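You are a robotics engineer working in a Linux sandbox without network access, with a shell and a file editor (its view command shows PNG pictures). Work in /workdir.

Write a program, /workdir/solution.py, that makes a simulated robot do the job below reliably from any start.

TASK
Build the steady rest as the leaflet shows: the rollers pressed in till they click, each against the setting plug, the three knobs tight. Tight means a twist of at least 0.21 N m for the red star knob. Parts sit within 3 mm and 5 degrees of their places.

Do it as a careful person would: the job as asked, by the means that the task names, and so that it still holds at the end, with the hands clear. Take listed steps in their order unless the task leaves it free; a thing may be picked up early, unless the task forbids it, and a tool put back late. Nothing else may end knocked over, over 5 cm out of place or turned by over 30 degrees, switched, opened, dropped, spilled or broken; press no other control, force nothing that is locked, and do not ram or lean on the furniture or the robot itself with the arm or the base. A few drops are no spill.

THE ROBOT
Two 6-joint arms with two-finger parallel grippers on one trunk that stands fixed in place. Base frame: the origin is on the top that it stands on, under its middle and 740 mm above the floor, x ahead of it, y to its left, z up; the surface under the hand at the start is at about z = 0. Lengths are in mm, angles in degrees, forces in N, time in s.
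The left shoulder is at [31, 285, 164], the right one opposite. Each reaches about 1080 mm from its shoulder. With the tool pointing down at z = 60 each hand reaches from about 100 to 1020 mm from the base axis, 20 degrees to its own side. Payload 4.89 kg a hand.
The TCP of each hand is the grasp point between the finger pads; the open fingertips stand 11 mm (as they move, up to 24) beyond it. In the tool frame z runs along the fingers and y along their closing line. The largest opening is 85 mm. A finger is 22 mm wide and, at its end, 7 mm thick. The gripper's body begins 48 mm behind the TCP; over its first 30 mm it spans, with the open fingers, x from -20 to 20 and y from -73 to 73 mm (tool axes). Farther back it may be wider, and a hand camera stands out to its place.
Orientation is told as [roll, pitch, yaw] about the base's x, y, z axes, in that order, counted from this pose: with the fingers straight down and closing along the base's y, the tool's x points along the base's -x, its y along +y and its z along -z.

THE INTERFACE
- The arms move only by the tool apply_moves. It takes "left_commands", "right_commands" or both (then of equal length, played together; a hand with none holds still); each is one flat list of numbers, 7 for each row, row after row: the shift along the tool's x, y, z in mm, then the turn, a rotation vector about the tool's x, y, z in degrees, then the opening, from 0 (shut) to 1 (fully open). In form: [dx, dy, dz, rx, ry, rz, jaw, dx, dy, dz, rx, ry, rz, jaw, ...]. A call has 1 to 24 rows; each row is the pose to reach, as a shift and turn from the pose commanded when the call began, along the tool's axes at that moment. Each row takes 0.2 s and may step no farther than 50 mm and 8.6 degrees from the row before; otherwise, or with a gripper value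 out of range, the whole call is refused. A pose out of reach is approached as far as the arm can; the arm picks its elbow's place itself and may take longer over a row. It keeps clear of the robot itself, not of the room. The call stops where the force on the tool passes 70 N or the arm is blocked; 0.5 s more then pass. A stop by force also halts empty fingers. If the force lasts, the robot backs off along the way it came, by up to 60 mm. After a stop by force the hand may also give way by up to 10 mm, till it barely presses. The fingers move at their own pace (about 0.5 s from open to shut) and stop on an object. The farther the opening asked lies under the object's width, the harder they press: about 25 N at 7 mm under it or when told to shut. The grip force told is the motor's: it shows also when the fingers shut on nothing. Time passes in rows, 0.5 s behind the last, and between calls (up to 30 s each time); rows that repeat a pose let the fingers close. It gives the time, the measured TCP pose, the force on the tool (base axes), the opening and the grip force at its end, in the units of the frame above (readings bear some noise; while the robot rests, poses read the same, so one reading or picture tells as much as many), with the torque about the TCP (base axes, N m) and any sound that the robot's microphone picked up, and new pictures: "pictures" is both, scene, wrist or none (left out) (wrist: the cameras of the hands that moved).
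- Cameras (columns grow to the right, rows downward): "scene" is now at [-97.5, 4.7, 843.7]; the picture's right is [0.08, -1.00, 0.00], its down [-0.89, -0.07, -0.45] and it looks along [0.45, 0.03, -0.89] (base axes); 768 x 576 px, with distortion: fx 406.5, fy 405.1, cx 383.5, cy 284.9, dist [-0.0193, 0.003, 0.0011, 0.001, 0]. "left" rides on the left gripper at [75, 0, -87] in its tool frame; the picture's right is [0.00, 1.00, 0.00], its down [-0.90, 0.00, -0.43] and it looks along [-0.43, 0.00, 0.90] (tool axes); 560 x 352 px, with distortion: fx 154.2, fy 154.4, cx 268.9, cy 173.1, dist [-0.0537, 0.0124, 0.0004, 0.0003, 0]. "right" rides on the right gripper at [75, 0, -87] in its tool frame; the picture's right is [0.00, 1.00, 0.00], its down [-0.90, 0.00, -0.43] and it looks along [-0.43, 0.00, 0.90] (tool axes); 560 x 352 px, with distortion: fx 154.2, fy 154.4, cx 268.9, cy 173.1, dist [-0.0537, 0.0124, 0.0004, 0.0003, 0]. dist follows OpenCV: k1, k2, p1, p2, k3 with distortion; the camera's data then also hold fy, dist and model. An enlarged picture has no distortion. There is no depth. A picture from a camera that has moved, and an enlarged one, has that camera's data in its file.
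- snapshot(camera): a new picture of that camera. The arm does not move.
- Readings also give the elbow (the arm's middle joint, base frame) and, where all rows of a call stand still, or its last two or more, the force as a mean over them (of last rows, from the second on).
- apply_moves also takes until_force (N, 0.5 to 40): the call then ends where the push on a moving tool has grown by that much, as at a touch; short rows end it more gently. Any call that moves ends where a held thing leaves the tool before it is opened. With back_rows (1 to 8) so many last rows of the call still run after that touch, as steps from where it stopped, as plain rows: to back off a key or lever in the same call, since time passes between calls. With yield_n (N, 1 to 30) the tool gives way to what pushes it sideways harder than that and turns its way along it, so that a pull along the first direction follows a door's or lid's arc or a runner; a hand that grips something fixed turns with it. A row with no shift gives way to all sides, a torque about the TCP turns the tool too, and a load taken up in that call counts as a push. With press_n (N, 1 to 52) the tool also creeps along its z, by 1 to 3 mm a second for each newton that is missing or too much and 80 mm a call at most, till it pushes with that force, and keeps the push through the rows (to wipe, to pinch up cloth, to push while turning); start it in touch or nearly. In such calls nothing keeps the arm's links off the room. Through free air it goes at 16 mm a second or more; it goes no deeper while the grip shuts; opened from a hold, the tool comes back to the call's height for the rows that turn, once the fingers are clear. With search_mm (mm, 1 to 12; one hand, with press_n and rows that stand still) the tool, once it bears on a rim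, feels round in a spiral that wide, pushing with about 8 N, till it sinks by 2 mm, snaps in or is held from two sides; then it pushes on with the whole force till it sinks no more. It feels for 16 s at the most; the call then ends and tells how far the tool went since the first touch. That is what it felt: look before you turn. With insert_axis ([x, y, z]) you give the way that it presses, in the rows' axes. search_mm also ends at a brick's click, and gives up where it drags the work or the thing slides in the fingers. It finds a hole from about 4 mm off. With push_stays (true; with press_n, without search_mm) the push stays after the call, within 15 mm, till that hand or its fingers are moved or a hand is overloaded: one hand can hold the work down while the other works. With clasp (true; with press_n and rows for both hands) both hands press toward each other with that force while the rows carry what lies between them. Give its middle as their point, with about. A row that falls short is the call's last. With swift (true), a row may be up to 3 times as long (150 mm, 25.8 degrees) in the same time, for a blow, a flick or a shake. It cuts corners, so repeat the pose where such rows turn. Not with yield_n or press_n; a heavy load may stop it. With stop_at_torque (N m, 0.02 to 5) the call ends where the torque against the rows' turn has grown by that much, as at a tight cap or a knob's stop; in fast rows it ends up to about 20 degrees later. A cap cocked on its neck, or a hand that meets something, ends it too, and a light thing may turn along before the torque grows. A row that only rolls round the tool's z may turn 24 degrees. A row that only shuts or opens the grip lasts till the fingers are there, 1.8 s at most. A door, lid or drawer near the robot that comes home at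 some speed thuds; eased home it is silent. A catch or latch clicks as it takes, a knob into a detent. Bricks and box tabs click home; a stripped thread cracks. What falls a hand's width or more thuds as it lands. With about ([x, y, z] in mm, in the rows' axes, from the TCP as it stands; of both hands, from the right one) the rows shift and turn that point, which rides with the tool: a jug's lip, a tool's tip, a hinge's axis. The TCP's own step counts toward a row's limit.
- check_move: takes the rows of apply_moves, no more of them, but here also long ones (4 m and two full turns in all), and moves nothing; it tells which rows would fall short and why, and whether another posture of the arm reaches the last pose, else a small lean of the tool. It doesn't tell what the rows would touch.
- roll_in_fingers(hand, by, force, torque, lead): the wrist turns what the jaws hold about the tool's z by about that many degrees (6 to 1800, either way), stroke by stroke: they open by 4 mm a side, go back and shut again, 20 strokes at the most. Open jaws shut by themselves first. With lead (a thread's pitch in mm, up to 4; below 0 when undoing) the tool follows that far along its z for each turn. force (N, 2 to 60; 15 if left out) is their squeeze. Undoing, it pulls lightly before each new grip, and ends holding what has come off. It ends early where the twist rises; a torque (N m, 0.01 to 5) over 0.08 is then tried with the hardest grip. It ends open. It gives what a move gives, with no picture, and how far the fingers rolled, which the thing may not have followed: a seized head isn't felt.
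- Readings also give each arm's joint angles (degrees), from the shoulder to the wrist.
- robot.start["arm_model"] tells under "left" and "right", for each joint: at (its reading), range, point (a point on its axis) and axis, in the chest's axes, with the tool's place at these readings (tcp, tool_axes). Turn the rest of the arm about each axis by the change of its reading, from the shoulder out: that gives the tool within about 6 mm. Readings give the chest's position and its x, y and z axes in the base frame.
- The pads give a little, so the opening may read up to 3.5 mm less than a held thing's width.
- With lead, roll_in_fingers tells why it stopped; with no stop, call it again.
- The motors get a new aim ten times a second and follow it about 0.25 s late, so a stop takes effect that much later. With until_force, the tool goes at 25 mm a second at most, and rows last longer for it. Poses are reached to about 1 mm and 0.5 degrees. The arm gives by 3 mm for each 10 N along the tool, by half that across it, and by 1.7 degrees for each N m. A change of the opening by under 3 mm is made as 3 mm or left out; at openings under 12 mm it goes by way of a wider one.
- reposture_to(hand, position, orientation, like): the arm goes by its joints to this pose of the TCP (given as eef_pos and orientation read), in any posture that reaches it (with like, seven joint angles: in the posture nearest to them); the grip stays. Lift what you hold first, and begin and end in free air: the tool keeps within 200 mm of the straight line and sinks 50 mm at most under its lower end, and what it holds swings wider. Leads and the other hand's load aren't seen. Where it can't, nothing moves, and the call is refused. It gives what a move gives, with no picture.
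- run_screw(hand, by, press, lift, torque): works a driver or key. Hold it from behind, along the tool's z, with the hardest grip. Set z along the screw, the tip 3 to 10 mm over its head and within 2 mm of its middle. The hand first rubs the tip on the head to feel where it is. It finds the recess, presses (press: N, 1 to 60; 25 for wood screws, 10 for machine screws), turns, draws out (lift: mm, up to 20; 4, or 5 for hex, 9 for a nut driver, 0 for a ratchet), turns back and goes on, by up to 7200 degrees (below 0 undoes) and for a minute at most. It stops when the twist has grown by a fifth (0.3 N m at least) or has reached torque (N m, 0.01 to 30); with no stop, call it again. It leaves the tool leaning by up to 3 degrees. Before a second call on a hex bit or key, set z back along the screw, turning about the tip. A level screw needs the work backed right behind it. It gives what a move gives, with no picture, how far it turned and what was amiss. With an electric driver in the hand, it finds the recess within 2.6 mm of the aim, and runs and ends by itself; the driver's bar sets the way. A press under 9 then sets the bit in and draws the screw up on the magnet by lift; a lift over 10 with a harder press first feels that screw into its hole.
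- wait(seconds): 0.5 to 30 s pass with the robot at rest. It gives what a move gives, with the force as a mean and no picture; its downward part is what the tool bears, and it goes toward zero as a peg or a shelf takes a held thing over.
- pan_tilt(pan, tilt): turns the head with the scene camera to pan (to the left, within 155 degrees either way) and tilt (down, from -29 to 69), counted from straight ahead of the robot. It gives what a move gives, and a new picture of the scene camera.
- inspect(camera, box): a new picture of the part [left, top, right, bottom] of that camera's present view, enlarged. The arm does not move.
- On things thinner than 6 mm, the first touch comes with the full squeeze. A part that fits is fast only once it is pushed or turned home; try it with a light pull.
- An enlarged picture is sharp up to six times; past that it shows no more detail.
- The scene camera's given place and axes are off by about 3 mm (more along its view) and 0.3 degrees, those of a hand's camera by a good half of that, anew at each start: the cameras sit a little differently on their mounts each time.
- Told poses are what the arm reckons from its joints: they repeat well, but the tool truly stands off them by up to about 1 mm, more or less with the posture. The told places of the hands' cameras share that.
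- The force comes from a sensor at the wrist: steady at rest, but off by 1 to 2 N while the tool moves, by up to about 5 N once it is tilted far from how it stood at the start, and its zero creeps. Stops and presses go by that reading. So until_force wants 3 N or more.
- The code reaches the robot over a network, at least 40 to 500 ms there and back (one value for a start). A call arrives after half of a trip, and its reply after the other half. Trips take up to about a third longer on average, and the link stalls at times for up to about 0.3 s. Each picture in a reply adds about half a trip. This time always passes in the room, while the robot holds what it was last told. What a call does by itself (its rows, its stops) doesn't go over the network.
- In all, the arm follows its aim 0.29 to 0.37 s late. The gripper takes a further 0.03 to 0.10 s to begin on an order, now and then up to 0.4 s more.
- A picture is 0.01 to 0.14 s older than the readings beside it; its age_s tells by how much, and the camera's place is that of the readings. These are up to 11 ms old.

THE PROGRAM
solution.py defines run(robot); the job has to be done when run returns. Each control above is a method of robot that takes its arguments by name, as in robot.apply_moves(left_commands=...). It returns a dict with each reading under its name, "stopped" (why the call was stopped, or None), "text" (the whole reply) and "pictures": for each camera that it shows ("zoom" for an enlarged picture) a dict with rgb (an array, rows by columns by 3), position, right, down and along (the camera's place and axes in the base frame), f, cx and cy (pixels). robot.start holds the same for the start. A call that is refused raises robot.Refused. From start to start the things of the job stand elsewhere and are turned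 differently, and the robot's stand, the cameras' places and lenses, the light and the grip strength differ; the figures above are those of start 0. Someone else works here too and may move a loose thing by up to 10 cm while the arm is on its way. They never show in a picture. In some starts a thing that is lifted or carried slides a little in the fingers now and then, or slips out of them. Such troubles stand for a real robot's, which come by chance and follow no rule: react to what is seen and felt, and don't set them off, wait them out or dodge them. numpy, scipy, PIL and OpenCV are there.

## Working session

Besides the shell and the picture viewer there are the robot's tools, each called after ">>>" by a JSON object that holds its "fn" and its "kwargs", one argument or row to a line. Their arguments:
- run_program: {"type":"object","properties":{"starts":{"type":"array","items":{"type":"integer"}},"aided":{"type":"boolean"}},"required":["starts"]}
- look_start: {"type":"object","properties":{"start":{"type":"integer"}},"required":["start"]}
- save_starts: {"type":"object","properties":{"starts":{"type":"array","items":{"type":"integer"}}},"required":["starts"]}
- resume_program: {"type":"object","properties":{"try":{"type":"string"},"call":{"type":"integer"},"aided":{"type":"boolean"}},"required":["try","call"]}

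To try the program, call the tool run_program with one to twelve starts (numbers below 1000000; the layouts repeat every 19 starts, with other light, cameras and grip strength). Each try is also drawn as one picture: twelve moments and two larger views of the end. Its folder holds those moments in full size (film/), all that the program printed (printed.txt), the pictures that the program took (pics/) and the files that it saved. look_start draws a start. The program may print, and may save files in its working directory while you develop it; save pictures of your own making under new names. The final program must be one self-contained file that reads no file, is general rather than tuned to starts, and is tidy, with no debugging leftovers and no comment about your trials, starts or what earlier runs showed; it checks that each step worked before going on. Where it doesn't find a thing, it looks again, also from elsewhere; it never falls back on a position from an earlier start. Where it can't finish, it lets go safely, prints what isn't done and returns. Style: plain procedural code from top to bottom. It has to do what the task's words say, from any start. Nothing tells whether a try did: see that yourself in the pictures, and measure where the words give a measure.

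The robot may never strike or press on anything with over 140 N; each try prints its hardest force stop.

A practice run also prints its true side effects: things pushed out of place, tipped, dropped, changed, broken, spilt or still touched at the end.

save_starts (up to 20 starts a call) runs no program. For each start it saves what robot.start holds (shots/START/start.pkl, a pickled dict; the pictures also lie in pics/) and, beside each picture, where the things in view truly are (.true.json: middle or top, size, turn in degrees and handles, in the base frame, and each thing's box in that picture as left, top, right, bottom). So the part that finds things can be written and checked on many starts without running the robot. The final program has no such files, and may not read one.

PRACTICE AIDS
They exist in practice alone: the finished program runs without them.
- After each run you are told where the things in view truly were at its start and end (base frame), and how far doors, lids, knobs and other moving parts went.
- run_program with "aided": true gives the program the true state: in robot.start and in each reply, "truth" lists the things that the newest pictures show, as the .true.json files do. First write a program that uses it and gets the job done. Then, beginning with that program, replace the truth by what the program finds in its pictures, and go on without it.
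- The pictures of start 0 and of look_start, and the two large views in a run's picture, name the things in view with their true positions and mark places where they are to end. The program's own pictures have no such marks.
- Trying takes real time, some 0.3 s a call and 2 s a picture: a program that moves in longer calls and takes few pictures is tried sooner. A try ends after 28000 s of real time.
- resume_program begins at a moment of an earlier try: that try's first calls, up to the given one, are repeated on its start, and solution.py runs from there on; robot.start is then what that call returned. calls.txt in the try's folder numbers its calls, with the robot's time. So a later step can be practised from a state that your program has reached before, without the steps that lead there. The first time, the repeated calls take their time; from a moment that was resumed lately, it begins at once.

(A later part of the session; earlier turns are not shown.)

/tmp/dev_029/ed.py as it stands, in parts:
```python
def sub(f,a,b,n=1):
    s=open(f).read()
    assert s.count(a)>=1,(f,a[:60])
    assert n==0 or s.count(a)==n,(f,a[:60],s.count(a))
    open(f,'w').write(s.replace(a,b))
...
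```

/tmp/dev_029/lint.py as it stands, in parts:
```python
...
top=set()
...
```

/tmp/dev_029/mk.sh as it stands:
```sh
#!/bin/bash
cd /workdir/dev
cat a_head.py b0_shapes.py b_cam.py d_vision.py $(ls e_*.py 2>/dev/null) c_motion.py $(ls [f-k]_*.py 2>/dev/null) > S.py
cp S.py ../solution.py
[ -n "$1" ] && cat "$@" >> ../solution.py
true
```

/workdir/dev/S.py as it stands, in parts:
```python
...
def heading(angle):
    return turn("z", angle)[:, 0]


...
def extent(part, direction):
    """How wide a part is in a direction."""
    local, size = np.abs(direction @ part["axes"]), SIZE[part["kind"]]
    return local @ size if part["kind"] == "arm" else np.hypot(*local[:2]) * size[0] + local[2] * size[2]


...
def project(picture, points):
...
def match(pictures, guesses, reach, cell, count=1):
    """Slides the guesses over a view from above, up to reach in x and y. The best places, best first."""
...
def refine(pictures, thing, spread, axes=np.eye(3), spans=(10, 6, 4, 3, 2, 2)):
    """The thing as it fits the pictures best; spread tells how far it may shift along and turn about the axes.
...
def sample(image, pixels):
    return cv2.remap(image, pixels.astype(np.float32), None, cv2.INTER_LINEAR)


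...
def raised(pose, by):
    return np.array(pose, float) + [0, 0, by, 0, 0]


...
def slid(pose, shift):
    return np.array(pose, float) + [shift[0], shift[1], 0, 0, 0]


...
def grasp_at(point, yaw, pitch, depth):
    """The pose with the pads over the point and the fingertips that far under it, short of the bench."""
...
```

```bash
cd /workdir/dev && sed -n 830,1230p S.py
```

```text
def park(world):
    """Swings the working hand back, out of the scene camera's view."""
    hand = world["hand"]
    if hand:
        travel(world, hand, high_pose(hand, np.clip(bearing(hand["pose"][:2] - hand["base"]), -55, 55)))
        require(swing(hand, 140 * SIDE[hand["name"]]), "the hand can't get back")
        world["hand"] = None


def survey(world):
    """Finds the frame, the rack, the leaflet and the loose parts with the scene camera,
    and the places where a part may have fallen."""
    park(world)
    robot, middle, reach = world["robot"], np.array([320.0, 0.0]), (400, 600)
    view = robot.pan_tilt(pan=0, tilt=62)["pictures"]["scene"]
    pictures = [view] + [enlarge(robot, "scene", view, square((325, y), 320, 0) * [1.1, 1, 1]) for y in (230, -270)]
    frame = match(pictures, [resting("frame", middle, yaw) for yaw in range(-60, 60, 3)], reach, 2.0)[0]
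    require(frame["score"] > 0.25, "the frame is not in view")
    frame = refine(pictures[1:], frame, [3, 3, 0, 0, 0, 3], spans=(3, 2, 2))
    behind = point_of(frame, [180, 0, 0])
    leaflet = match(pictures, [resting("leaflet", behind, yaw) for yaw in range(-25, 26)], (150, 300), 2.0)[0]
    rack = match(pictures, [resting("rack", middle, yaw) for yaw in range(0, 180, 4)], reach, 2.0)[0]
    rack = refine(pictures[1:], rack, [3, 3, 0, 0, 0, 3], spans=(3, 2, 2))
    world["fixed"] = {"frame": frame, **{thing["kind"]: thing for thing in (leaflet, rack) if thing["score"] > 0.5}}
    world["loose"] = [part for kind in PARTS for part in spot(pictures, kind, middle, reach)
                      if 110 < apart(part["at"], frame["at"]) < WORK_RADIUS]
    world["first look"] = world["first look"] or pictures
    known = world["loose"] + list(world["built"].values())
    changes = changed_spots(world["first look"], pictures, known, middle, reach)
    world["hints"] = [(place, 40) for place in changes[:4] if apart(place, frame["at"]) < WORK_RADIUS]
    world["hints"] += [(place, 110) for place in world["last place"] + [frame["at"]]]
    log("survey", [show(t) for t in [*world["fixed"].values()] + world["loose"]])  # DBG
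    log("changes", [np.round(place).tolist() for place in changes])  # DBG
    for hand in world["hands"].values():
        if hand["frame"]:
            anchor(world, hand["frame"])


def anchor(world, frame):
    """Shifts what the scene camera saw, so that its frame stands where a hand's camera found it."""
    shift = frame["at"] - world["fixed"]["frame"]["at"]
    for thing in [*world["fixed"].values(), *world["loose"]]:
        thing["at"] = thing["at"] + shift


def calibrate(world, hand):
    """Measures the frame, and how the hand's camera sits on its mount, in views from three sides."""
    frame, pictures = world["fixed"]["frame"], []
    zero = wrist_zero(hand, np.array([*frame["at"], 0, 0]))
    for yaw in zero + np.array([0, -110, 110]):
        if travel(world, hand, np.array([*(frame["at"] + 45 * heading(yaw))[:2], 165, yaw, 0])):
            pictures.append(hand_picture(hand, frame["at"], 112))
    require(len(pictures) > 1, "the frame is out of reach")
    seen = np.concatenate([match([picture], [frame], 30, 1.0)[0]["at"][:2] - frame["at"][:2] for picture in pictures])
    sums = np.vstack([np.c_[np.eye(2), -(view_axes(picture).T @ hand["eye_axes"])[:2, :2]] for picture in pictures])
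    rough = np.insert(np.linalg.lstsq(sums, seen, rcond=None)[0], [2] * 4 + [4] * 4, 0)
    frame, edges = shifted(frame, rough, np.eye(3)), outline(frame, pictures[0]["position"])

    def model(values):
        moved = shifted(frame, values, np.eye(3))
        return [(remount(picture, hand, rough[6:] + values[6:12]), placed(edges, moved["axes"], moved["at"]))
                for picture in steadied(pictures, values[12:])]

    spread = [3, 3, 0, 0, 0, 3] + [2, 2, 3, 0.2, 0.2, 0.2] + [0.4] * 2 * len(pictures)
    values, support = fit_edges(pictures, model, spread, (8, 6, 4, 3, 2, 2))
    log("calib", hand["name"], support, rough[6:8], rough[6:] + values[6:12], values[12:])  # DBG
    require(support > 0.55, "the frame can't be made out")
    hand["mount"], hand["frame"] = rough[6:] + values[6:12], shifted(frame, values, np.eye(3))
    anchor(world, hand["frame"])


def use_hand(world, name):
    """Makes that hand the working one."""
    hand = world["hands"][name]
    if world["hand"] is not hand:
        park(world)
        world["hand"] = hand
        hand["opening"] = 45.0
        require(swing(hand, 0), "the hand was stopped on its way")
    if hand["frame"] is None:
        calibrate(world, hand)
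    return hand


def any_hand(world):
    return use_hand(world, world["hand"]["name"] if world["hand"] else "right")


def look_at(world, hand, centre, radius, count):
    """Pictures of a place from different sides. Of two, the first is from as straight above as can be."""
    rows, pictures, options = obstacles(world), [], []
    for shift, way in [(0, 0)] + [(shift, way) for shift in (55, 110) for way in range(0, 360, 45)]:
        for yaw in range(0, 360, 30):
            pose = np.array([*(centre + shift * heading(way))[:2], centre[2] + max(95, 30 + radius), yaw, 0])
            eye = pose[:3] + tool_axes(pose) @ hand["eye"]
            x, y, z = (centre - eye) @ tool_axes(pose)
            if -0.7 < x / z < 0.25 and abs(y / z) < 0.6 and abs(wrist_turn(hand, pose)) < 165:
                options.append((unwound(hand, pose), eye, shift))

    def merit(option):
        pose, eye, shift = option
        others = [apart(eye, picture["position"]) for picture in pictures]
        spread = min(130, *others) if others else -abs(apart(eye, centre) - (0 if count == 2 else 75))
        return spread - shift / 3 - abs(pose[3] - hand["pose"][3]) / 8

    hand["opening"] = 85.0 if count > 2 else 45.0
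    options = [option for option in options if clearance(rows, hand, option[0], hand["opening"]) > 6]
    while options and len(pictures) < count:
        options.sort(key=merit)
        pose, eye, _ = options.pop()
        if travel(world, hand, pose):
            pictures.append(hand_picture(hand, centre, radius))
            options = [option for option in options if apart(option[1], eye) > 40]
    return pictures


def hands_for(world, at):
    """The hands' names, the likelier one for that place first."""
    current = world["hand"]["name"] if world["hand"] else "right"
    return sorted([current, OTHER[current]], key=lambda name: not 250 < apart(at, world["hands"][name]["base"]) < 780)


def views_of(world, centre, radius, count):
    """Pictures of a place from whichever hand can get to see it; none if neither can."""
    for name in hands_for(world, centre):
        pictures = look_at(world, use_hand(world, name), centre, radius, count)
        if len(pictures) > 1:
            return pictures
    return []


def upright_part(world, guess):
    """The part as it stands upright on the mat or in the rack near the guess, or None."""
    kind = guess["kind"]
    pictures = views_of(world, guess["at"], 62 if kind == "arm" else 42, 2)
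    if not pictures:
        return None
    rec("identify", pictures, kind=kind, near=guess["at"], truth=TRUTH(world))  # DBG
    part = match(pictures[:1], spun(resting(kind, guess["at"])), 20, 0.5)[0]
    fits = [refine(pictures, dict(part, at=part["at"] + floor * UP), [3, 3, 0, 0, 0, 5])
            for floor in ((0, RACK_FLOOR) if kind == "roller" else (0,))]
    part = max(fits, key=lambda fit: fit["support"])
    log("  ident", show(part), scale_marks(pictures, part) if kind == "arm" else "")  # DBG
    if kind == "arm" and scale_marks(pictures, part) < SCALE_SHOWS:
        return None
    return part if part["support"] > (0.6 if kind == "arm" else 0.45) else None


def stray_part(world, kind, centre, reach):
    """A part that isn't known yet, however and wherever it rests within reach of the centre, or None."""
    things = [*world["fixed"].values(), *world["loose"], *world["built"].values()]
    known = [thing for thing in things if COLOUR.get(thing["kind"]) == COLOUR[kind]]
    part = {"at": np.array([centre[0], centre[1], 25.0])}
    for reach, least in ((reach, 0.36), (15, 0.45)):
        pictures = views_of(world, part["at"], min(120, reach + max(SIZE[kind]) / 2 + 10), 3)
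        if not pictures:
            return None
        rec("stray", pictures, kind=kind, centre=part["at"], reach=reach, known=known, fixed=world["fixed"], truth=TRUTH(world))  # DBG
        part = locate(pictures, kind, part["at"], reach, world["fixed"], known)
        log("  stray", reach, show(part))  # DBG
        if part["score"] < least:
            return None
    if tilt(part) < 20 and lies_low(part):
        part["axes"] = turn("z", bearing(part["axes"][:, 0]))
    return part if sum(apart(part["at"], place) < 15 for place in world["missed"]) < 2 else None


def likely_part(world, kind):
    """Measures a part of that kind at one of the places that the scene camera gave, or gives None.
    If one is missing, that one is looked for first: it may have fallen where it is in the way."""
    frame = world["fixed"]["frame"]
    guesses = sorted((part for part in world["loose"] if part["kind"] == kind),
                     key=lambda part: part.get("rank", 0) + apart(part["at"], frame["at"])
                     - (1000 * part.get("score", 0) if kind == "plug" else 0))
    wanted = (1 if kind == "plug" else len(STATIONS)) - sum(key[0] == kind for key in world["built"])
    part = None
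    while part is None and (guesses or world["hints"]):
        if world["hints"] and len(guesses) < wanted:
            part = stray_part(world, kind, *world["hints"].pop(0))
        else:
            guess = guesses.pop(0)
            part = upright_part(world, guess) if tilt(guess) < 20 else None
            world["loose"] = [other for other in world["loose"] if other is not guess]
            if part is None:
                world["hints"][:0] = [(guess["at"], 40), (guess["at"], 110)]
    return part


def find_part(world, kind):
    """Measures a loose part of that kind. If none is where it was seen, the scene camera looks again;
    then the hands search the whole bench."""
    part = likely_part(world, kind)
    if part is None:
        survey(world)
        part = likely_part(world, kind)
    frame = world["fixed"]["frame"]
    world["unsearched"].sort(key=lambda place: apart(place, frame["at"]))
    while part is None:
        require(world["unsearched"], f"no loose {kind} is to be found")
        place = world["unsearched"].pop(0)
        if apart(place, frame["at"]) < WORK_RADIUS - 60:
            part = stray_part(world, kind, place, 110)
    world["loose"].append(part)
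    return part


# ---------------------------------------------------------------- taking parts and putting them down

def require_grip(hand):
    if hand["held"] and hand["width"] < 5:
        kind, hand["held"] = hand["held"]["kind"], None
        raise Setback(f"the {kind} slipped out of the fingers")


def in_hand(hand, pose=None):
    """The held part in the base frame, at the measured pose or at the given one."""
    at, axes = (hand["at"], hand["axes"]) if pose is None else (pose[:3], tool_axes(pose))
    return dict(hand["held"], at=at + axes @ hand["held"]["at"], axes=axes @ hand["held"]["axes"])


def hold(hand, part):
    """Keeps where a part lies in the hand."""
    hand["held"] = dict(part, at=hand["axes"].T @ (part["at"] - hand["at"]), axes=hand["axes"].T @ part["axes"])


def grasp_at(point, yaw, pitch, depth):
    """The pose with the pads over the point and the fingertips that far under it, short of the bench."""
    pose = np.array([0, 0, 0, yaw, pitch], float)
    axes = tool_axes(pose)
    pose[:2] = (point - axes @ [0, 0, FINGER_LENGTH - 8])[:2]
    pose[2] = max(point[2] - depth, 1.5) - axes[2, 2] * FINGER_LENGTH + 11 * abs(axes[2, 0])
    return pose


def grip_yaws(part):
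    """The yaws at which the fingers close across a part."""
    if part["kind"] == "arm":
        along = part["axes"][:, 0 if abs(part["axes"][2, 0]) < 0.8 else 2]
    elif 20 < tilt(part) < 160:
        along = part["axes"][:, 2]
    else:
        return range(0, 360, 15)
    return bearing(along) + np.array([0, 180])


def working_grasps(part):
    """Grasps from straight above, in which an upright part is put on the frame."""
    point = point_of(part, GRIP_POINT[part["kind"]])
    return [grasp_at(point, yaw, 0, GRIP_DEPTH[part["kind"]]) for yaw in grip_yaws(part)]


def turning_grasps(part):
    """Leaning grasps from which the hand turns a part up by as much as a quarter: the side that it comes from goes on top."""
    kind, yaws = part["kind"], grip_yaws(part)
    if len(yaws) == 2 and kind != "plug" and (kind != "arm" or abs(part["axes"][2, 0]) >= 0.8):
        yaws = yaws[:1]
    point, pitch = point_of(part, BULK[kind]), LEAN * min(tilt(part), 90) / 90
    return [grasp_at(point + heading(yaw) * max(0, 14.4 - extent(part, heading(yaw)) / 2), yaw, pitch, 13) for yaw in yaws]


def shifting_grasps(part):
    """Any grasps that serve to take a part from where it is to a free spot.
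    An arm may be met aslant at the end that is nearer to the wrist: the pads then square it up."""
    point, grasps = point_of(part, BULK[part["kind"]]), []
    lengthwise = part["kind"] == "arm" and abs(part["axes"][2, 0]) < 0.8
    for slant, share, pitch in product(range(0, 360, 15), (0, -0.2, 0.2, -0.37, 0.37), (0, -20, 20, -42, 42, LEAN)):
        yaw, aslant = grip_yaws(part)[0] + slant, abs(wrap(slant, 180)) * lengthwise
        along = part["axes"][:, 0] if lengthwise else heading(yaw)
        if aslant == 0 or (aslant <= 45 and abs(share) > 0.3 and share * pitch * along @ heading(yaw) >= 0):
            grasps += [grasp_at(point + share * extent(part, along) * along, yaw, pitch, depth + abs(pitch) / 10)
                       for depth in ((7, 4, 1, -2) if pitch == 0 else (7,))]
    return grasps


def opening_for(part, pose):
    across = tool_axes(pose)[:, 1]
    beyond_pads = 36 * abs(across @ part["axes"][:, 0]) if part["kind"] == "arm" else 0
    return extent(part, across) - beyond_pads + 10


def alike(pose, other):
    return apart(pose, other) < 15 and abs(wrap(pose[3] - other[3])) < 25


def best_grasp(world, hand, part, poses):
    """The best of the grasps that the hand can reach, or None: roomy, upright, square and well down
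    over the part's middle, with little turning, and unlike those that have failed."""
    rows, ranked, middle = obstacles(world, but=part), [], point_of(part, BULK[part["kind"]])
    for pose in poses:
        opening, wound = opening_for(part, pose), abs(wrist_turn(hand, pose))
        room = clearance(rows, hand, pose, opening)
        failures = sum(alike(pose, other) or alike(pose + [0, 0, 0, 180, 0], other) for other in world["failed"])
        if room > max(1 if pose[4] else -1, (opening - 45) / 2) and wound < (135 if pose[4] else 170) and failures < 2:
            pad = pose[:3] + tool_axes(pose) @ [0, 0, FINGER_LENGTH - 8]
            turning = abs(unwound(hand, pose)[3] - hand["pose"][3]) + wound + 10 * abs(pose[4])
            cost = turning / 100 + np.linalg.norm(pad - middle) / 1.5 + opening / 4 - min(room, 10) + 5 * failures
            ranked.append((cost, pose))
    tried = []
    for _, pose in sorted(ranked, key=lambda option: option[0]):
        if not any(alike(pose, other) and pose[4] == other[4] for other in tried):
            if route(world, dict(hand, opening=opening_for(part, pose)), pose, spare=True):
                return unwound(hand, pose)
            tried.append(pose)
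    return None


def choose_grasp(world, part, grasps):
    """A hand that can get at the part with one of grasps(hand, part), and that grasp; or None, None."""
    for name in hands_for(world, part["at"]):
        hand = use_hand(world, name)
        grasp = best_grasp(world, hand, part, grasps(hand, part))
        if grasp is not None:
            return hand, grasp
    return None, None


def take(world, hand, part, grasp):
    """Goes down on the grasp, shuts the fingers and lifts the part."""
    hand["opening"] = opening_for(part, grasp)
    world["failed"].append(grasp)
    log("  grasp", hand["name"], grasp)  # DBG
    require(any(travel(world, hand, raised(grasp, by)) for by in (65, 40, 15)), f"the {part['kind']} is out of reach")
    move(hand, grasp, step=5.0, until_force=5)
    require(hand["at"][2] < grasp[2] + 4, f"the fingers came down on something by the {part['kind']}")
    set_opening(hand, 0.0)
    log("  take", part["kind"], grasp, hand["at"] - grasp[:3], hand["width"], hand["force"])  # DBG
    if hand["width"] < 5:
        world["missed"].append(part["at"])
        raise Setback(f"the fingers missed the {part['kind']}")
    slant = wrap(grasp[3] - grip_yaws(part)[0], 180) if part["kind"] == "arm" else 0
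    hold(hand, dict(part, axes=turn("z", slant) @ part["axes"]))
    hand["held"]["at"][1] = 0.0
    world["loose"] = [other for other in world["loose"] if other is not part]
    lifted = move(hand, raised(hand["pose"], 15), step=5.0, until_force=15)
    require_grip(hand)
    if not lifted:
        let_go(hand)
        raise Setback(f"the {part['kind']} is caught")
    world["failed"].pop()


def let_go(hand, rise=30.0):
    """Opens the fingers a little and draws them straight up."""
    hand["held"] = None
    set_opening(hand, min(85.0, hand["width"] + 12))
    move(hand, raised(hand["pose"], rise), step=10.0)


def set_down(world, hand, pitch, next_grasps=None):
    """Puts the held part on a free spot of the mat, the hand at that pitch, so that one of next_grasps
    can follow; False if there is no such spot."""
    rows, spots = obstacles(world), []
    for x in range(170, 480, 25):
        for y in range(-400, 401, 25):
            room = gap(rows, np.array([[x, y, 0, SIZE[hand["held"]["kind"]][0] / 2]]))
            if room > 25 and 340 < apart((x, y), hand["base"]) < 760:
                spots.append((apart((x, y), hand["at"]) / 6 - min(room, 60), x, y))
    for _, x, y in sorted(spots)[:60:2]:
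        zero = wrist_zero(hand, np.array([x, y, 0, 0, 0]))
        for yaw in sorted(zero + np.arange(-120, 121, 30), key=lambda yaw: abs(yaw - hand["pose"][3])):
            pose = np.array([x, y, 0, yaw, pitch], float)
            pose[:3] += [x, y, extent(in_hand(hand, pose), UP) / 2] - in_hand(hand, pose)["at"]
            part = in_hand(hand, pose)
            if clearance(rows, hand, pose, 45) < 12:
                continue
            if next_grasps and best_grasp(world, hand, part, next_grasps(hand, part)) is None:
                continue
            if travel(world, hand, raised(pose, 15)):
                lower(hand, pose[2] + 5, 3, step=2.5)
                lower(hand, pose[2] - 10, 3, step=0.7)
                require_grip(hand)
                log("  set down", pose, hand["at"], hand["force"])  # DBG
                world["loose"].append(dict(in_hand(hand), rank=-1000))
                let_go(hand, 40)
                return True
    return False


def drag_free(world, part):
    """Drags a part that is too hemmed in to be gripped toward more room, under the shut fingertips."""
    hand, rows = use_hand(world, hands_for(world, part["at"])[0]), obstacles(world, but=part)
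    points = placed(solid(part["kind"])[:, :6], part["axes"], part["at"])[:, :3]
    walls, balls = rows[rows[:, 6] > points[:, 2].min() + 4], np.c_[points, np.zeros(len(points))]
    shift = max((35 * heading(way) for way in range(0, 360, 15)),
                key=lambda shift: gap(walls, balls + [*shift / 3, 0]) + gap(walls, balls + [*shift, 0]))
    body, along = point_of(part, BULK[part["kind"]]), SIZE[part["kind"]][0] * part["axes"][:, 0]
    poses = [grasp_at(np.array([*(body + share * along)[:2], points[:, 2].max()]), yaw, 0, 0)
             for share in (0, -0.3, 0.3) for yaw in range(0, 360, 15)]
    poses.sort(key=lambda pose: abs(wrist_turn(hand, pose)) / 100 + apart(pose, body) / 10)
    hand["opening"] = 0.0
    for pose in [pose for pose in poses if clearance(rows, hand, pose, 0) > 1][:8]:
        if travel(world, hand, raised(pose, 30)):
            if not lower(hand, pose[2] - 12, 4, step=1.5) and hand["at"][2] < pose[2] + 5:
                move(hand, *[hand["pose"]] * 4, slid(hand["pose"], shift), step=3.0, press_n=8)
                adopt_reading(hand)
                log("  drag", shift, hand["at"] - pose[:3], hand["force"])  # DBG
                part["at"] = part["at"] + shift / 2
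            move(hand, raised(hand["pose"], 30), step=10.0)
            return
```

```bash
cd /workdir/dev && sed -n 1230,1640p S.py
```

```text
def prepare(world, kind, suits=lambda hand, part, grasp: True):
    """Finds an upright part of that kind, with a hand and a grasp that suits. A part that lies, stands
    on its head or can't be taken so is first turned, or put on a free spot."""
    def useful_grasps(hand, part):
        if tilt(part) < 20:
            return [pose for pose in working_grasps(part) if suits(hand, part, pose)]
        return turning_grasps(part)

    for _ in range(6):
        part = find_part(world, kind)
        hand, grasp = choose_grasp(world, part, useful_grasps) if lies_low(part) else (None, None)
        if hand and tilt(part) < 20:
            return hand, part, grasp
        if hand:
            pitch = grasp[4] * (1 - 90 / LEAN)
        else:
            hand, grasp = choose_grasp(world, part, lambda hand, part: shifting_grasps(part))
            if hand is None:
                log("  no grasp", show(part))  # DBG
                part["rank"] = 1000
                drag_free(world, part)
                continue
            pitch = grasp[4]
        take(world, hand, part, grasp)
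        require(set_down(world, hand, pitch, useful_grasps), "there is no free spot on the mat")
    raise Setback(f"the {kind} can't be got at")


def fetch(world, kind, **options):
    """Takes an upright part of that kind, and gives the hand that holds it."""
    hand, part, grasp = prepare(world, kind, **options)
    take(world, hand, part, grasp)
    return hand


def fit_held(picture, part, axes):
    """Where the picture shows a held part. Unless it has clearly slid, it keeps its height and lean."""
    rec("held", [picture], part=part, axes=axes)  # DBG
    if part["kind"] == "knob":
        part = dict(part, axes=match([picture], spun(part), 8, 0.3)[0]["axes"])
    arm = part["axes"] @ GRIP_POINT[part["kind"]]
    guesses = [shifted(part, np.array([0, 0, 0, 0, lean, 0]), axes) for lean in (0, -8, 8, -16, 16)]
    guesses = [dict(guess, at=guess["at"] + arm - guess["axes"] @ GRIP_POINT[part["kind"]]) for guess in guesses]
    kept = refine([picture], part, [2, 1, 0, 0, 0, 3], axes)
    moved = [refine([picture], guess, [3, 1, 3, 0, 6, 3], axes) for guess in (kept, match([picture], guesses, 12, 0.3)[0])]
    best = max(moved, key=lambda fit: fit["support"])
    change = lambda f: (axes.T @ (f["at"] - part["at"]), np.degrees(Rotation.from_matrix(f["axes"] @ part["axes"].T).as_rotvec() @ axes[:, 1]), f["support"])  # DBG
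    log("  held", part["kind"], *change(kept), "|", *change(best))  # DBG
    return best if best["support"] > kept["support"] + 0.06 else kept


def measure_held(hand):
    """Measures how the part lies in the fingers now."""
    part = in_hand(hand)
    kind = part["kind"]
    picture = hand_picture(hand, point_of(part, [0, 0, SIZE[kind][2] / 2 - 5]), 45 if kind == "arm" else 28)
    part = fit_held(picture, part, hand["axes"])
    require(part["support"] > 0.4 and tilt(part) < 25, f"the {kind} has shifted in the fingers")
    hold(hand, part)


# ---------------------------------------------------------------- building

def seat_of(world, hand, kind, angle):
    """Where a part is put on the frame, as this hand sees the frame."""
    if kind == "roller":
        arm = world["built"]["arm", angle]
        return dict(arm, kind="roller", at=point_of(arm, HOLE) + UP)
    radius, foot = {"plug": (0, SOCKET_FLOOR), "arm": (STUD_RADIUS - 14, RING_TOP),
                    "knob": (STUD_RADIUS, RING_TOP + SIZE["arm"][2])}[kind]
    yaw = bearing(hand["frame"]["axes"][:, 0]) + angle
    seat = resting(kind, hand["frame"]["at"] + radius * heading(yaw), yaw)
    return dict(seat, at=seat["at"] + foot * UP)


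def pose_to_seat(hand, seat, yaw):
    """The pose, of about that yaw, which puts the held part on the seat."""
    held = hand["held"]
    pose = np.array([0, 0, 0, yaw, np.degrees(np.arctan2(held["axes"][0, 2], -held["axes"][2, 2]))])
    require(abs(pose[4]) < 25, f"the {held['kind']} is askew in the fingers")
    if held["kind"] == "arm":
        pose[3] += bearing(seat["axes"][:, 0]) - bearing(tool_axes(pose) @ held["axes"][:, 0])
    pose[:3] = seat["at"] - tool_axes(pose) @ held["at"]
    return unwound(hand, pose)


def yaw_at(hand, at, angle):
    """A yaw for working at a roller: the fingers close across the arm, the camera outward if the wrist allows."""
    pose = np.array([*at, bearing(hand["frame"]["axes"][:, 0]) + angle + 180, 0])
    return unwound(hand, pose if abs(wrist_turn(hand, pose)) < 165 else pose - [0, 0, 0, 180, 0])[3]


def bring_over(world, hand, seat, yaw, height):
    """Carries the part to that height over its seat and measures how it lies in the fingers."""
    require(travel(world, hand, raised(pose_to_seat(hand, seat, yaw), height)), "the frame is out of reach")
    measure_held(hand)


def insert(hand, seat, yaw, depth, play, force):
    """Lowers the held part by depth into its seat; True if it gets within play of it."""
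    pose = pose_to_seat(hand, seat, yaw)
    move(hand, at_height(pose, hand["pose"][2]), raised(pose, depth + 2.5), step=5.0, settle=1, until_force=force)
    centre_over(hand, pose)
    off = hand["at"] - pose[:3]  # DBG
    lower(hand, pose[2] - 5, force, step=1.0)
    require_grip(hand)
    log("  insert", seat["kind"], off, hand["at"] - pose[:3], hand["force"])  # DBG
    return hand["at"][2] - pose[2] < play


def feel_in(hand, seat, yaw, play):
    """Feels round on the rim for the way in; True if the part gets within play of its seat."""
    robot = hand["robot"]
    note(hand, robot.apply_moves(**rows_for(hand, [hand["pose"]] * 3), press_n=6, search_mm=3))
    note(hand, robot.apply_moves(**rows_for(hand, [hand["pose"]] * 6), press_n=1))
    adopt_reading(hand)
    log("  feel", hand["at"] - pose_to_seat(hand, seat, yaw)[:3], hand["force"])  # DBG
    require_grip(hand)
    return hand["at"][2] - pose_to_seat(hand, seat, yaw)[2] < play


def fit_seated(pictures, seat, lifts):
    """The part on its seat, or up to the last of the lifts above it, as the pictures show it; or None."""
    fits = []
    for lift in lifts:
        guess = dict(seat, at=seat["at"] + lift * UP)
        guess = match(pictures[:1], spun(guess) if seat["kind"] == "knob" else [guess], 14, 0.5)[0]
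        level = refine(pictures, guess, [3, 3, 0, 0, 0, 3])
        fits.append((level, refine(pictures, level, [3, 3, 4, 3, 3, 3])))
    level, free = max(fits, key=lambda pair: pair[0]["support"])
    offset = (level["at"] - seat["at"]) @ seat["axes"]
    log("  seat", show(level), offset, "| dz", free["at"][2] - seat["at"][2], "tilt", tilt(free), "u", free["support"])  # DBG
    in_place = abs(offset[0]) < (14 if seat["kind"] == "roller" else 9 if seat["kind"] == "arm" else 2.5) and abs(offset[1]) < 2.5
    if in_place and free["support"] > 0.45 and abs(free["at"][2] - level["at"][2]) < 2.5 and tilt(free) < 4:
        return level
    return None


def on_seat(world, kind, angle, lifts=(0,)):
    """Looks at a seat from two sides, and gives the part that sits there, or None."""
    hand = any_hand(world)
    seat = seat_of(world, hand, kind, angle)
    pictures = look_at(world, hand, seat["at"], 55 if kind == "arm" else 35, 2)
    require(len(pictures) > 1, "there is no room to look")
    rec("seat", pictures, seat=seat, truth=TRUTH(world))  # DBG
    return fit_seated(pictures, seat, lifts)


def put_plug(world):
    hand = fetch(world, "plug")
    seat = seat_of(world, hand, "plug", 0)
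    yaw = wrist_zero(hand, np.array([*seat["at"], 0, 0]))
    bring_over(world, hand, seat, yaw, 30)
    require(insert(hand, seat, yaw, 14, 2.5, 8) or feel_in(hand, seat, yaw, 2.5), "the plug doesn't go into the socket")
    let_go(hand)


def set_plug(world, angle, again):
    plug = again and on_seat(world, "plug", angle)
    if not plug:
        put_plug(world)
        plug = on_seat(world, "plug", angle)
    require(plug, "the plug doesn't sit in the socket")
    world["built"]["plug", angle] = plug


def put_arm(world, angle):
    def suits(hand, part, grasp):
        seat = seat_of(world, hand, "arm", angle)
        yaw = grasp[3] + bearing(seat["axes"][:, 0]) - bearing(part["axes"][:, 0])
        return abs(wrist_turn(hand, np.array([*point_of(seat, GRIP_POINT["arm"]), yaw, 0]))) < 168

    hand = fetch(world, "arm", suits=suits)
    seat = seat_of(world, hand, "arm", angle)
    bring_over(world, hand, seat, 0, 35)
    require(insert(hand, seat, 0, 22, 3, 5) or feel_in(hand, seat, 0, 3), "the arm doesn't go over its stud")
    let_go(hand)


def set_arm(world, angle, again):
    arm = again and on_seat(world, "arm", angle)
    if not arm:
        put_arm(world, angle)
        arm = on_seat(world, "arm", angle)
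    require(arm, "the arm doesn't lie between its rails")
    world["built"]["arm", angle] = arm


def press_till_click(world, hand, angle):
    """Presses down harder and harder till the roller clicks, and eases off again."""
    touch = hand["pose"]
    for depth in np.arange(3, 13, 1.5):
        if "snap" in hand["heard"] or touch[2] - hand["at"][2] > 3.5:
            break
        move(hand, raised(touch, -depth), step=1.5, settle=1)
        log("  press", depth, hand["at"] - touch[:3], hand["force"], hand["heard"])  # DBG
    move(hand, at_height(touch, hand["at"][2]))
    if "snap" in hand["heard"]:
        world["clicked"].add(angle)


def put_roller(world, angle):
    hand = fetch(world, "roller")
    seat, arm = seat_of(world, hand, "roller", angle), world["built"]["arm", angle]
    yaw = yaw_at(hand, seat["at"], angle)
    bring_over(world, hand, seat, yaw, 36)
    picture = hand_picture(hand, point_of(arm, [-15, 0, 7]), 36)
    seen = refine([picture], match([picture], [arm], 14, 0.4)[0], [2, 2, 0, 0, 0, 2])
    log("  arm", show(seen), point_of(seen, HOLE) - point_of(arm, HOLE))  # DBG
    require(seen["support"] > 0.4, "the arm's hole can't be made out")
    world["built"]["arm", angle] = seen
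    seat = seat_of(world, hand, "roller", angle)
    hand["heard"] = ""
    require(insert(hand, seat, yaw, 11, 4.5, 6) or feel_in(hand, seat, yaw, 4.5), "the roller doesn't go into its hole")
    press_till_click(world, hand, angle)
    let_go(hand)


def push_roller_home(world, roller, angle):
    """Presses a roller that stands in its hole with the shut fingers."""
    hand = any_hand(world)
    hand["opening"], hand["heard"] = 0.0, ""
    pose = np.array([*roller["at"], yaw_at(hand, roller["at"], angle), 0])
    require(travel(world, hand, raised(pose, 48)), "the roller is out of reach")
    lower(hand, pose[2] + 30, 3, step=1.0)
    press_till_click(world, hand, angle)
    move(hand, raised(hand["pose"], 30), step=10.0)


def set_roller(world, angle, again):
    roller = again and on_seat(world, "roller", angle)
    if not roller:
        world["clicked"].discard(angle)
        put_roller(world, angle)
        roller = on_seat(world, "roller", angle)
    require(roller, "the roller doesn't stand in its hole")
    if angle not in world["clicked"]:
        push_roller_home(world, roller, angle)
    require(angle in world["clicked"], "the roller didn't click")
    world["built"]["roller", angle] = roller


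def measure_gaps(world, hand):
    """How far each roller stands off the plug, as seen from straight above."""
    built = world["built"]
    plug = built["plug", 0]
    yaws = wrist_zero(hand, np.array([*plug["at"], 0, 0])) + np.array([90, -90, 0, 140])
    poses = [np.array([*(plug["at"] + 75 * heading(yaw))[:2], 135, yaw, 0])
             for yaw in sorted(yaws, key=lambda yaw: abs(yaw - hand["pose"][3]))]
    hand["opening"] = 45.0
    require(any(travel(world, hand, pose) for pose in poses), "there is no room to look")
    picture = hand_picture(hand, plug["at"] + 15 * UP, 48)
    rec("gaps", [picture], built=built)  # DBG
    for key in [("plug", 0)] + [("roller", angle) for angle in STATIONS]:
        part = refine([picture], match([picture], [built[key]], 14, 0.4)[0], [2, 2, 0, 0, 0, 0])
        require(part["support"] > 0.4, f"the {key[0]} can't be made out")
        built[key] = part
    gaps = {angle: apart(built["roller", angle]["at"], built["plug", 0]["at"]) - ROLLER_RADIUS for angle in STATIONS}
    log("  gaps", np.array(list(gaps.values())), "plug", built["plug", 0]["at"] - hand["frame"]["at"], [built[k]["support"] for k in built if k[0] in ("plug", "roller")])  # DBG
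    return gaps


def slide_to_plug(world, hand, angle, distance):
    """Takes a roller and slides it, with its arm, till it bears on the plug."""
    roller = world["built"]["roller", angle]
    inward = -heading(bearing(hand["frame"]["axes"][:, 0]) + angle)
    grasp = np.array([*roller["at"][:2], working_grasps(roller)[0][2], yaw_at(hand, roller["at"], angle), 0])
    hand["opening"] = 32.0
    require(travel(world, hand, raised(grasp, 25)), "the roller is out of reach")
    require(move(hand, grasp, step=5.0, until_force=5), "the fingers came down on something by the roller")
    set_opening(hand, 0.0)
    before = hand["at"]  # DBG
    move(hand, slid(hand["pose"], (distance + 1.3) * inward), step=1.0, settle=1, until_force=12)
    log("  slide", distance, (hand["at"] - before) @ inward, hand["force"], hand["stopped"] is not None)  # DBG
    let_go(hand)


def close_gaps(world):
    """Sets the rollers whose knobs aren't tight yet against the plug."""
    hand = any_hand(world)
    for _ in range(5):
        gaps = measure_gaps(world, hand)
        wide = [angle for angle in STATIONS if gaps[angle] > TOUCHING and ("knob", angle) not in world["built"]]
        if not wide:
            return
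        for angle in wide:
            slide_to_plug(world, hand, angle, gaps[angle])
    raise Setback("a roller stands off the plug")


def put_knob(world, angle):
    """Starts a knob on its stud with one long turn, and tries it with a light pull."""
    hand = fetch(world, "knob")
    seat = seat_of(world, hand, "knob", angle)
    yaw = wrist_zero(hand, np.array([*seat["at"], 0, 0])) + 140
    bring_over(world, hand, seat, yaw, 30)
    require(insert(hand, seat, yaw, 8, 10, 3), "the knob doesn't get to its stud")
    start = hand["pose"]
    middle = tool_axes(start) @ hand["held"]["at"]
    move(hand, *[start + [*(middle - turn("z", -by) @ middle - (1 + by * PITCH / 360) * UP), -by, 0]
                 for by in range(0, 281, 20)])
    log("  stroke", hand["at"] - start[:3], hand["force"])  # DBG
    turned = hand["pose"]
    caught = not move(hand, raised(turned, 5), step=0.5, until_force=5)
    log("  pull", caught, hand["at"] - start[:3], hand["force"])  # DBG
    require_grip(hand)
    require(caught, "the knob's thread didn't catch")
    move(hand, raised(turned, 1), settle=1)
    hand["held"] = None


def reach_round(world, knob):
    """Brings the open fingers down round a knob that sits on its stud."""
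    hand = any_hand(world)
    grasp = working_grasps(knob)[0]
    grasp[3] = wrist_zero(hand, grasp)
    hand["opening"] = 42.0
    require(travel(world, hand, raised(grasp, 30)), "the knob is out of reach")
    require(move(hand, grasp, step=5.0, until_force=5), "the fingers came down on something by the knob")


def roll_knob(hand, by):
    """Turns the knob between the fingers by up to that angle, and draws back; True if it got tight."""
    lead, torque = (PITCH, TIGHT) if by > 0 else (-PITCH, 3 * TIGHT)
    while by:
        share = min(by, 1800)
        note(hand, hand["robot"].roll_in_fingers(hand=hand["name"], by=share, force=15, torque=torque, lead=lead))
        log("  roll", hand["stopped"], hand["at"], hand["force"])  # DBG
        by = 0 if hand["stopped"] else by - share
    tight = "torque" in str(hand["stopped"])
    adopt_reading(hand)
    let_go(hand)
    return tight


def set_knob(world, angle, again):
    """Sets the rollers against the plug and tightens a knob. One that is down already is first eased."""
    knob = again and on_seat(world, "knob", angle, lifts=(0, 4, 8))
    if again and not knob:
        prepare(world, "knob")
    elif knob and knob["at"][2] < seat_of(world, world["hand"], "knob", angle)["at"][2] + 2:
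        reach_round(world, knob)
        roll_knob(world["hand"], -180)
    close_gaps(world)
    if knob:
        reach_round(world, knob)
    else:
        put_knob(world, angle)
    tight = roll_knob(world["hand"], 5400)
    knob = on_seat(world, "knob", angle)
    require(knob and tight, "the knob isn't tight")
    require(measure_gaps(world, world["hand"])[angle] < 2 * TOUCHING, "the roller has come off the plug")
    world["built"]["knob", angle] = knob


def free_hand(world):
    """Puts down what the working hand holds, on the mat or else where it is, and opens the fingers."""
    hand = world["hand"]
    if hand is None:
        return
    world["last place"] = [hand["at"]]
    if hand["held"] and move(hand, raised(hand["pose"], 25), step=5.0, until_force=15):
        if set_down(world, hand, hand["pose"][4]):
            return
        lower(hand, 20, 4)
    let_go(hand)


def do_step(world, step, angle):
    """Tries a step till it has worked, after each setback with a free hand and a fresh look; False if it never does."""
    world["unsearched"] = [(x, y) for x in range(100, 700, 180) for y in range(-540, 541, 180)]
    world["missed"], world["failed"] = [], []
    for attempt in range(ATTEMPTS):
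        try:
            if attempt or not world["fixed"]:
                free_hand(world)
                survey(world)
            log("STEP", step.__name__, angle)  # DBG
            step(world, angle, attempt > 0)
            return True
        except (Setback, world["robot"].Refused) as setback:
            print(f"Setback: {setback}.")
            log(f"SETBACK {setback}")  # DBG
    return False


def withdraw(world):
    """Leaves the hands empty and well clear of the work."""
    for _ in range(3):
        try:
            free_hand(world)
            park(world)
            return
        except (Setback, world["robot"].Refused) as setback:
            print(f"Setback: {setback}.")


def run(robot):
    world = {"robot": robot, "hands": {name: new_hand(robot, name) for name in SIDE}, "hand": None,
             "fixed": {}, "loose": [], "built": {}, "clicked": set(), "first look": None, "last place": []}
    for name, hand in world["hands"].items():
        swing(hand, 140 * SIDE[name])
    steps = [("the plug", set_plug, 0)]
    for kind, step in (("arm", set_arm), ("roller", set_roller), ("knob", set_knob)):
        steps += [(f"{kind} {number}", step, angle) for number, angle in enumerate(STATIONS, 1)]
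    while steps and do_step(world, *steps[0][1:]):
        steps.pop(0)
    withdraw(world)
    print("Not done: " + ", ".join(name for name, _, _ in steps) + "." if steps else "The steady rest is built.")
```

```bash
cd /workdir/dev && cat lint.py; cat ed.py; grep -v '# DBG' S.py | awk 'length>118 {print length": "$0}'
```

```text
import ast,sys,builtins,re
src=open(sys.argv[1]).read(); t=ast.parse(src)
top=set()
for n in t.body:
    if isinstance(n,(ast.FunctionDef,ast.ClassDef)): top.add(n.name)
    elif isinstance(n,ast.Assign):
        for x in n.targets:
            for y in ast.walk(x):
                if isinstance(y,ast.Name): top.add(y.id)
    elif isinstance(n,(ast.Import,ast.ImportFrom)):
        for a in n.names: top.add(a.asname or a.name)
used=set()
for n in t.body:
    loc=set()
    for y in ast.walk(n):
        if isinstance(y,ast.Name) and isinstance(y.ctx,ast.Store): loc.add(y.id)
        if isinstance(y,ast.arg): loc.add(y.arg)
        if isinstance(y,ast.FunctionDef) and y is not n: loc.add(y.name)
        if isinstance(y,ast.ExceptHandler) and y.name: loc.add(y.name)
    loads={y.id for y in ast.walk(n) if isinstance(y,ast.Name) and isinstance(y.ctx,ast.Load)}
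    for u in loads:
        if u not in loc and u not in top and not hasattr(builtins,u): print('undefined',u,'in',getattr(n,'name',n.lineno))
    if isinstance(n,ast.FunctionDef):
        for v in loc-loads:
            if v!='_': print('unused local',v,'in',n.name)
        for v in loc&top: print('shadow',v,'in',n.name)
    used|=loads
print('unused top:',sorted(top-used-{'run'}))
print('long:',[i+1 for i,l in enumerate(src.split('\n')) if len(l)>120 and '# DBG' not in l])
def sub(f,a,b,n=1):
    s=open(f).read()
    assert s.count(a)>=1,(f,a[:60])
    assert n==0 or s.count(a)==n,(f,a[:60],s.count(a))
    open(f,'w').write(s.replace(a,b))
def fn(f,name,new):
    """replace top-level function name by text new ('' deletes)"""
    import re
    s=open(f).read()
    m=re.search(r'^def '+name+r'\(.*?(?=^def |^# -----|\Z)',s,re.S|re.M)
    assert m,(f,name)
    tail='\n\n' if m.end()<len(s) or s.endswith('\n\n\n') else ''
    t=new.strip('\n')+'\n'+tail if new.strip() else ''
    open(f,'w').write(s[:m.start()]+t+s[m.end():])
120:         return np.vstack([prism(ring(11, 0, 20), 0.4, 11.6), prism(ring(4, 0, 8), -11.6, -2), on_face(ring(5, 12, 10))])
122:     return 0.65 * (sharpness * shown).sum(1) / (length * shown).sum(1) + 0.35 * (contrast * bounds).sum(1) / bounds.sum(1)
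119:         return up if scale_marks(pictures, up) > scale_marks(pictures, down) + SCALE_SHOWS * up["axes"][2, 2] else down
121:     filled = np.prod([sample(cv2.GaussianBlur(mask, (0, 0), 4 * scale), project(picture, at).reshape(300, 300, 2)) + 0.02
123:         views = [(picture, cv2.GaussianBlur(mask, (0, 0), blur), cv2.GaussianBlur(field, (0, 0), blur) * (1 + blur) ** 0.6)
119:         axes = axes[best] @ Rotation.from_rotvec(jolt[:, 3:] * 2 / np.array(SIZE[kind])[[1, 0, 0]]).as_matrix() @ flips
121:     around = [slid(goal, 10 * heading(way)) for way in range(0, 360, 90)] + [raised(goal, by) for by in (15, 30, 45, 65)]
119:             if any(clearance(rows, hand, pose, opening) < margin - 0.1 for pose in steps_along(path[0], path, 15, 12)):
126:     """Leaning grasps from which the hand turns a part up by as much as a quarter: the side that it comes from goes on top."""
123:     return [grasp_at(point + heading(yaw) * max(0, 14.4 - extent(part, heading(yaw)) / 2), yaw, pitch, 13) for yaw in yaws]
119:         if room > max(1 if pose[4] else -1, (opening - 45) / 2) and wound < (135 if pose[4] else 170) and failures < 2:
123:     moved = [refine([picture], guess, [3, 1, 3, 0, 6, 3], axes) for guess in (kept, match([picture], guesses, 12, 0.3)[0])]
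130:     in_place = abs(offset[0]) < (14 if seat["kind"] == "roller" else 9 if seat["kind"] == "arm" else 2.5) and abs(offset[1]) < 2.5
120:     require(insert(hand, seat, yaw, 14, 2.5, 8) or feel_in(hand, seat, yaw, 2.5), "the plug doesn't go into the socket")
120:     require(insert(hand, seat, yaw, 11, 4.5, 6) or feel_in(hand, seat, yaw, 4.5), "the roller doesn't go into its hole")
120:     """Tries a step till it has worked, after each setback with a free hand and a fresh look; False if it never does."""
```

```bash
cd /workdir && ls; ls -d */ | head; find . -name log.txt | head -3; find . -name log.txt | xargs grep -h "  arm arm" | sed 's/.*u\([0-9.]*\) .*/\1/' | sort -n | uniq -c | head -60
```

```text
dev
log.sh
mont.py
pics
runs
shots
solution.py
start0
view
dev/
pics/
runs/
shots/
start0/
view/
./runs/012_start10/log.txt
./runs/011_start18/log.txt
./runs/016_start3/log.txt
      1 0.41
      2 0.42
      1 0.44
      2 0.45
      1 0.46
      1 0.49
      1 0.50
      2 0.51
      1 0.52
      2 0.54
      2 0.55
      1 0.56
      2 0.57
      1 0.59
      2 0.60
      1 0.61
      1 0.62
      5 0.63
      1 0.64
      3 0.65
      2 0.66
      4 0.67
      2 0.68
      3 0.69
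      3 0.70
      4 0.71
      5 0.72
      4 0.73
      2 0.74
      3 0.75
```

```bash
cd /workdir/dev && python - <<'EOF'
from ed import sub
import glob
def where(a):
    fs=[f for f in sorted(glob.glob('[a-i]*_*.py')) if a in open(f).read()]
    assert len(fs)==1,(a,fs)
    return fs[0]
def S(a,b): sub(where(a),a,b)
S('''    return 0.65 * (sharpness * shown).sum(1) / (length * shown).sum(1) + 0.35 * (contrast * bounds).sum(1) / bounds.sum(1)
''','''    return (0.65 * (sharpness * shown).sum(1) / (length * shown).sum(1)
            + 0.35 * (contrast * bounds).sum(1) / bounds.sum(1))
''')
S('''    filled = np.prod([sample(cv2.GaussianBlur(mask, (0, 0), 4 * scale), project(picture, at).reshape(300, 300, 2)) + 0.02
                      for picture, (mask, _) in zip(pictures, fields)], axis=0, dtype=float).ravel() ** 1.5
''','''    shares = [sample(cv2.GaussianBlur(mask, (0, 0), 4 * scale), project(picture, at).reshape(300, 300, 2))
              for picture, (mask, _) in zip(pictures, fields)]
    filled = np.prod(np.array(shares) + 0.02, axis=0, dtype=float).ravel() ** 1.5
''')
S('''        views = [(picture, cv2.GaussianBlur(mask, (0, 0), blur), cv2.GaussianBlur(field, (0, 0), blur) * (1 + blur) ** 0.6)
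                 for picture, (mask, field) in zip(pictures, fields)]
''','''        gain = (1 + blur) ** 0.6
        views = [(picture, cv2.GaussianBlur(mask, (0, 0), blur), gain * cv2.GaussianBlur(field, (0, 0), blur))
                 for picture, (mask, field) in zip(pictures, fields)]
''')
S('''    around = [slid(goal, 10 * heading(way)) for way in range(0, 360, 90)] + [raised(goal, by) for by in (15, 30, 45, 65)]
''','''    around = [slid(goal, 10 * heading(way)) for way in range(0, 360, 90)]
    around += [raised(goal, by) for by in (15, 30, 45, 65)]
''')
S('''    """Leaning grasps from which the hand turns a part up by as much as a quarter: the side that it comes from goes on top."""
''','''    """Leaning grasps from which the hand turns a part up by as much as a quarter:
    the side that it comes from goes on top."""
''')
S('''    return [grasp_at(point + heading(yaw) * max(0, 14.4 - extent(part, heading(yaw)) / 2), yaw, pitch, 13) for yaw in yaws]
''','''    return [grasp_at(point + heading(yaw) * max(0, 14.4 - extent(part, heading(yaw)) / 2), yaw, pitch, 13)
            for yaw in yaws]
''')
S('''    moved = [refine([picture], guess, [3, 1, 3, 0, 6, 3], axes) for guess in (kept, match([picture], guesses, 12, 0.3)[0])]
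''','''    moved = [refine([picture], guess, [3, 1, 3, 0, 6, 3], axes)
             for guess in (kept, match([picture], guesses, 12, 0.3)[0])]
''')
S('''    in_place = abs(offset[0]) < (14 if seat["kind"] == "roller" else 9 if seat["kind"] == "arm" else 2.5) and abs(offset[1]) < 2.5
''','''    in_place = abs(offset[0]) < {"roller": 14, "arm": 9}.get(seat["kind"], 2.5) and abs(offset[1]) < 2.5
''')
EOF
./mk.sh; python lint.py S.py; grep -v '# DBG' S.py > /tmp/final.py; python lint.py /tmp/final.py; wc -l /tmp/final.py
```

```text
unused top: []
long: []
unused top: []
long: []
1605 /tmp/final.py
```

```bash
cd /workdir && grep -H "  arm arm" runs/*/log.txt | awk -F'u' '{print}' | grep -E "u0\.[0-5]" | sort -t u -k3 | cut -c1-160; grep -h "SETBACK" runs/*/log.txt | cut -d' ' -f3- | sort | uniq -c | sort -rn
```

```text
runs/016_start16/log.txt:684   arm arm[292.0, -66.1, 39.0]y-60.1t0.0s0.37u0.41 [-0.57, -0.8, 0.0]
runs/014_start16/log.txt:1175   arm arm[290.9, -64.8, 39.0]y-60.2t0.0s0.31u0.42 [-0.74, -0.88, 0.0]
runs/016_start7/log.txt:776   arm arm[292.3, 97.2, 39.0]y59.7t0.0s0.26u0.42 [-1.23, 0.05, 0.0]
runs/028_start6/log.txt:1321   arm arm[392.0, 134.6, 39.0]y-59.2t0.0s0.56u0.44 [0.65, 0.28, 0.0]
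runs/010_start2/log.txt:692   arm arm[292.1, -67.1, 38.9]y-60.3t0.8s0.38u0.45 [-0.61, 0.01, 0.0]
runs/016_start7/log.txt:958   arm arm[294.2, 99.4, 39.0]y60.9t0.0s0.29u0.45 [2.58, 1.84, 0.0]
runs/016_start10/log.txt:603   arm arm[194.2, 90.2, 39.0]y179.3t0.0s0.36u0.46 [0.06, -0.93, 0.0]
runs/016_start7/log.txt:1147   arm arm[294.1, 100.1, 39.0]y59.9t0.0s0.39u0.49 [-0.6, 0.97, 0.0]
runs/016_start18/log.txt:817   arm arm[293.3, 84.0, 39.0]y-59.7t0.0s0.62u0.50 [-0.11, 0.02, 0.0]
runs/011_start16/log.txt:285   arm arm[292.3, -65.1, 39.0]y-60.0t0.0s0.58u0.51 [-0.6, -0.13, 0.0]
runs/011_start18/log.txt:399   arm arm[290.1, 87.2, 39.0]y-60.7t0.0s0.60u0.51 [0.37, -0.49, 0.0]
runs/016_start7/log.txt:1323   arm arm[294.9, 100.7, 39.0]y60.9t0.0s0.42u0.52 [1.3, 0.29, 0.0]
runs/014_start14/log.txt:1196   arm arm[393.6, 31.7, 39.0]y-60.2t0.0s0.64u0.54 [-0.01, -0.19, 0.0]
runs/016_start16/log.txt:274   arm arm[292.0, 47.9, 39.0]y60.0t0.0s0.40u0.54 [0.03, 0.06, 0.0]
runs/016_start18/log.txt:723   arm arm[293.4, 198.0, 39.0]y60.2t0.0s0.44u0.55 [-0.23, -0.29, 0.0]
runs/011_start16/log.txt:213   arm arm[292.0, 47.9, 39.0]y60.1t0.0s0.40u0.55 [0.21, 0.06, 0.0]
runs/014_start2/log.txt:793   arm arm[292.8, 48.0, 39.0]y59.7t0.0s0.44u0.56 [-0.16, -0.12, 0.0]
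runs/014_start11/log.txt:640   arm arm[343.2, 98.1, 39.0]y60.0t0.0s0.48u0.57 [-0.34, 0.03, 0.0]
runs/014_start5/log.txt:1263   arm arm[292.4, 97.8, 39.0]y60.0t0.0s0.47u0.57 [0.13, 0.34, 0.0]
runs/016_start6/log.txt:753   arm arm[392.7, 247.5, 39.0]y60.2t0.0s0.51u0.59 [-0.8, -0.15, 0.0]
    147 dropped
     34 the arm can't be got at
     23 the fingers came down on something by the arm
     18 the knob's thread didn't catch
     12 plug dropped
     11 plug no loose plug is to be found
     11 no loose roller is to be found
     10 plug the hand was stopped on its way
      8 plug the fingers missed the plug
      8 plug row 1 steps farther than a row can; nothing moved
      7 the roller can't be got at
      7 the hand can't get back
      7 forced retighten
      7 arm 3: no loose arm is in view
      6 the roller slipped out of the fingers
      6 arm 2: neither hand can get at the arm
      4 the roller doesn't go into its hole
      4 the fingers missed the arm
      3 the knob slipped out of the fingers
      3 the arm doesn't go over its stud
      3 row 1 steps farther than a row can; nothing moved
      3 roller the hand was stopped on its way
      3 plug there is no free spot on the mat
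      3 plug the plug slipped out of the fingers
      3 arm dropped
      3 arm 1: the arm slipped out of the fingers
      2 there is no way to the arm
      2 the hand was stopped on its way
      2 the fingers missed the roller
      2 the arm slipped out of the fingers
      2 roller dropped
      2 plug the fingers came down on something by the plug
      2 knob the fingers missed the knob
      2 knob dropped
      2 knob 1: the knob isn't tight
      2 knob 1: the knob can't be made out
      2 knob 1: the frame is out of reach
      2 arm the arm slipped out of the fingers
      1 the rollers against the plug: a roller stands off the plug
      1 the plug slipped out of the fingers
      1 the arm is caught
      1 roller the roller can't be made out
      1 roller 3: the roller slipped out of the fingers
      1 roller 2: the roller slipped out of the fingers
      1 neither hand can get at the arm
      1 knob the knob slipped out of the fingers
      1 knob the fingers came down on something by the knob
      1 knob no loose knob is in view
      1 knob 3: the knob has shifted in the fingers
      1 knob 2: the knob has shifted in the fingers
      1 knob 1: the fingers missed the knob
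      1 arm neither hand can get at the arm
      1 arm 3: the arm slipped out of the fingers
      1 arm 2: the fingers missed the arm
      1 arm 1: the arm doesn't go over its stud
      1 arm 1: neither hand can get at the arm
```

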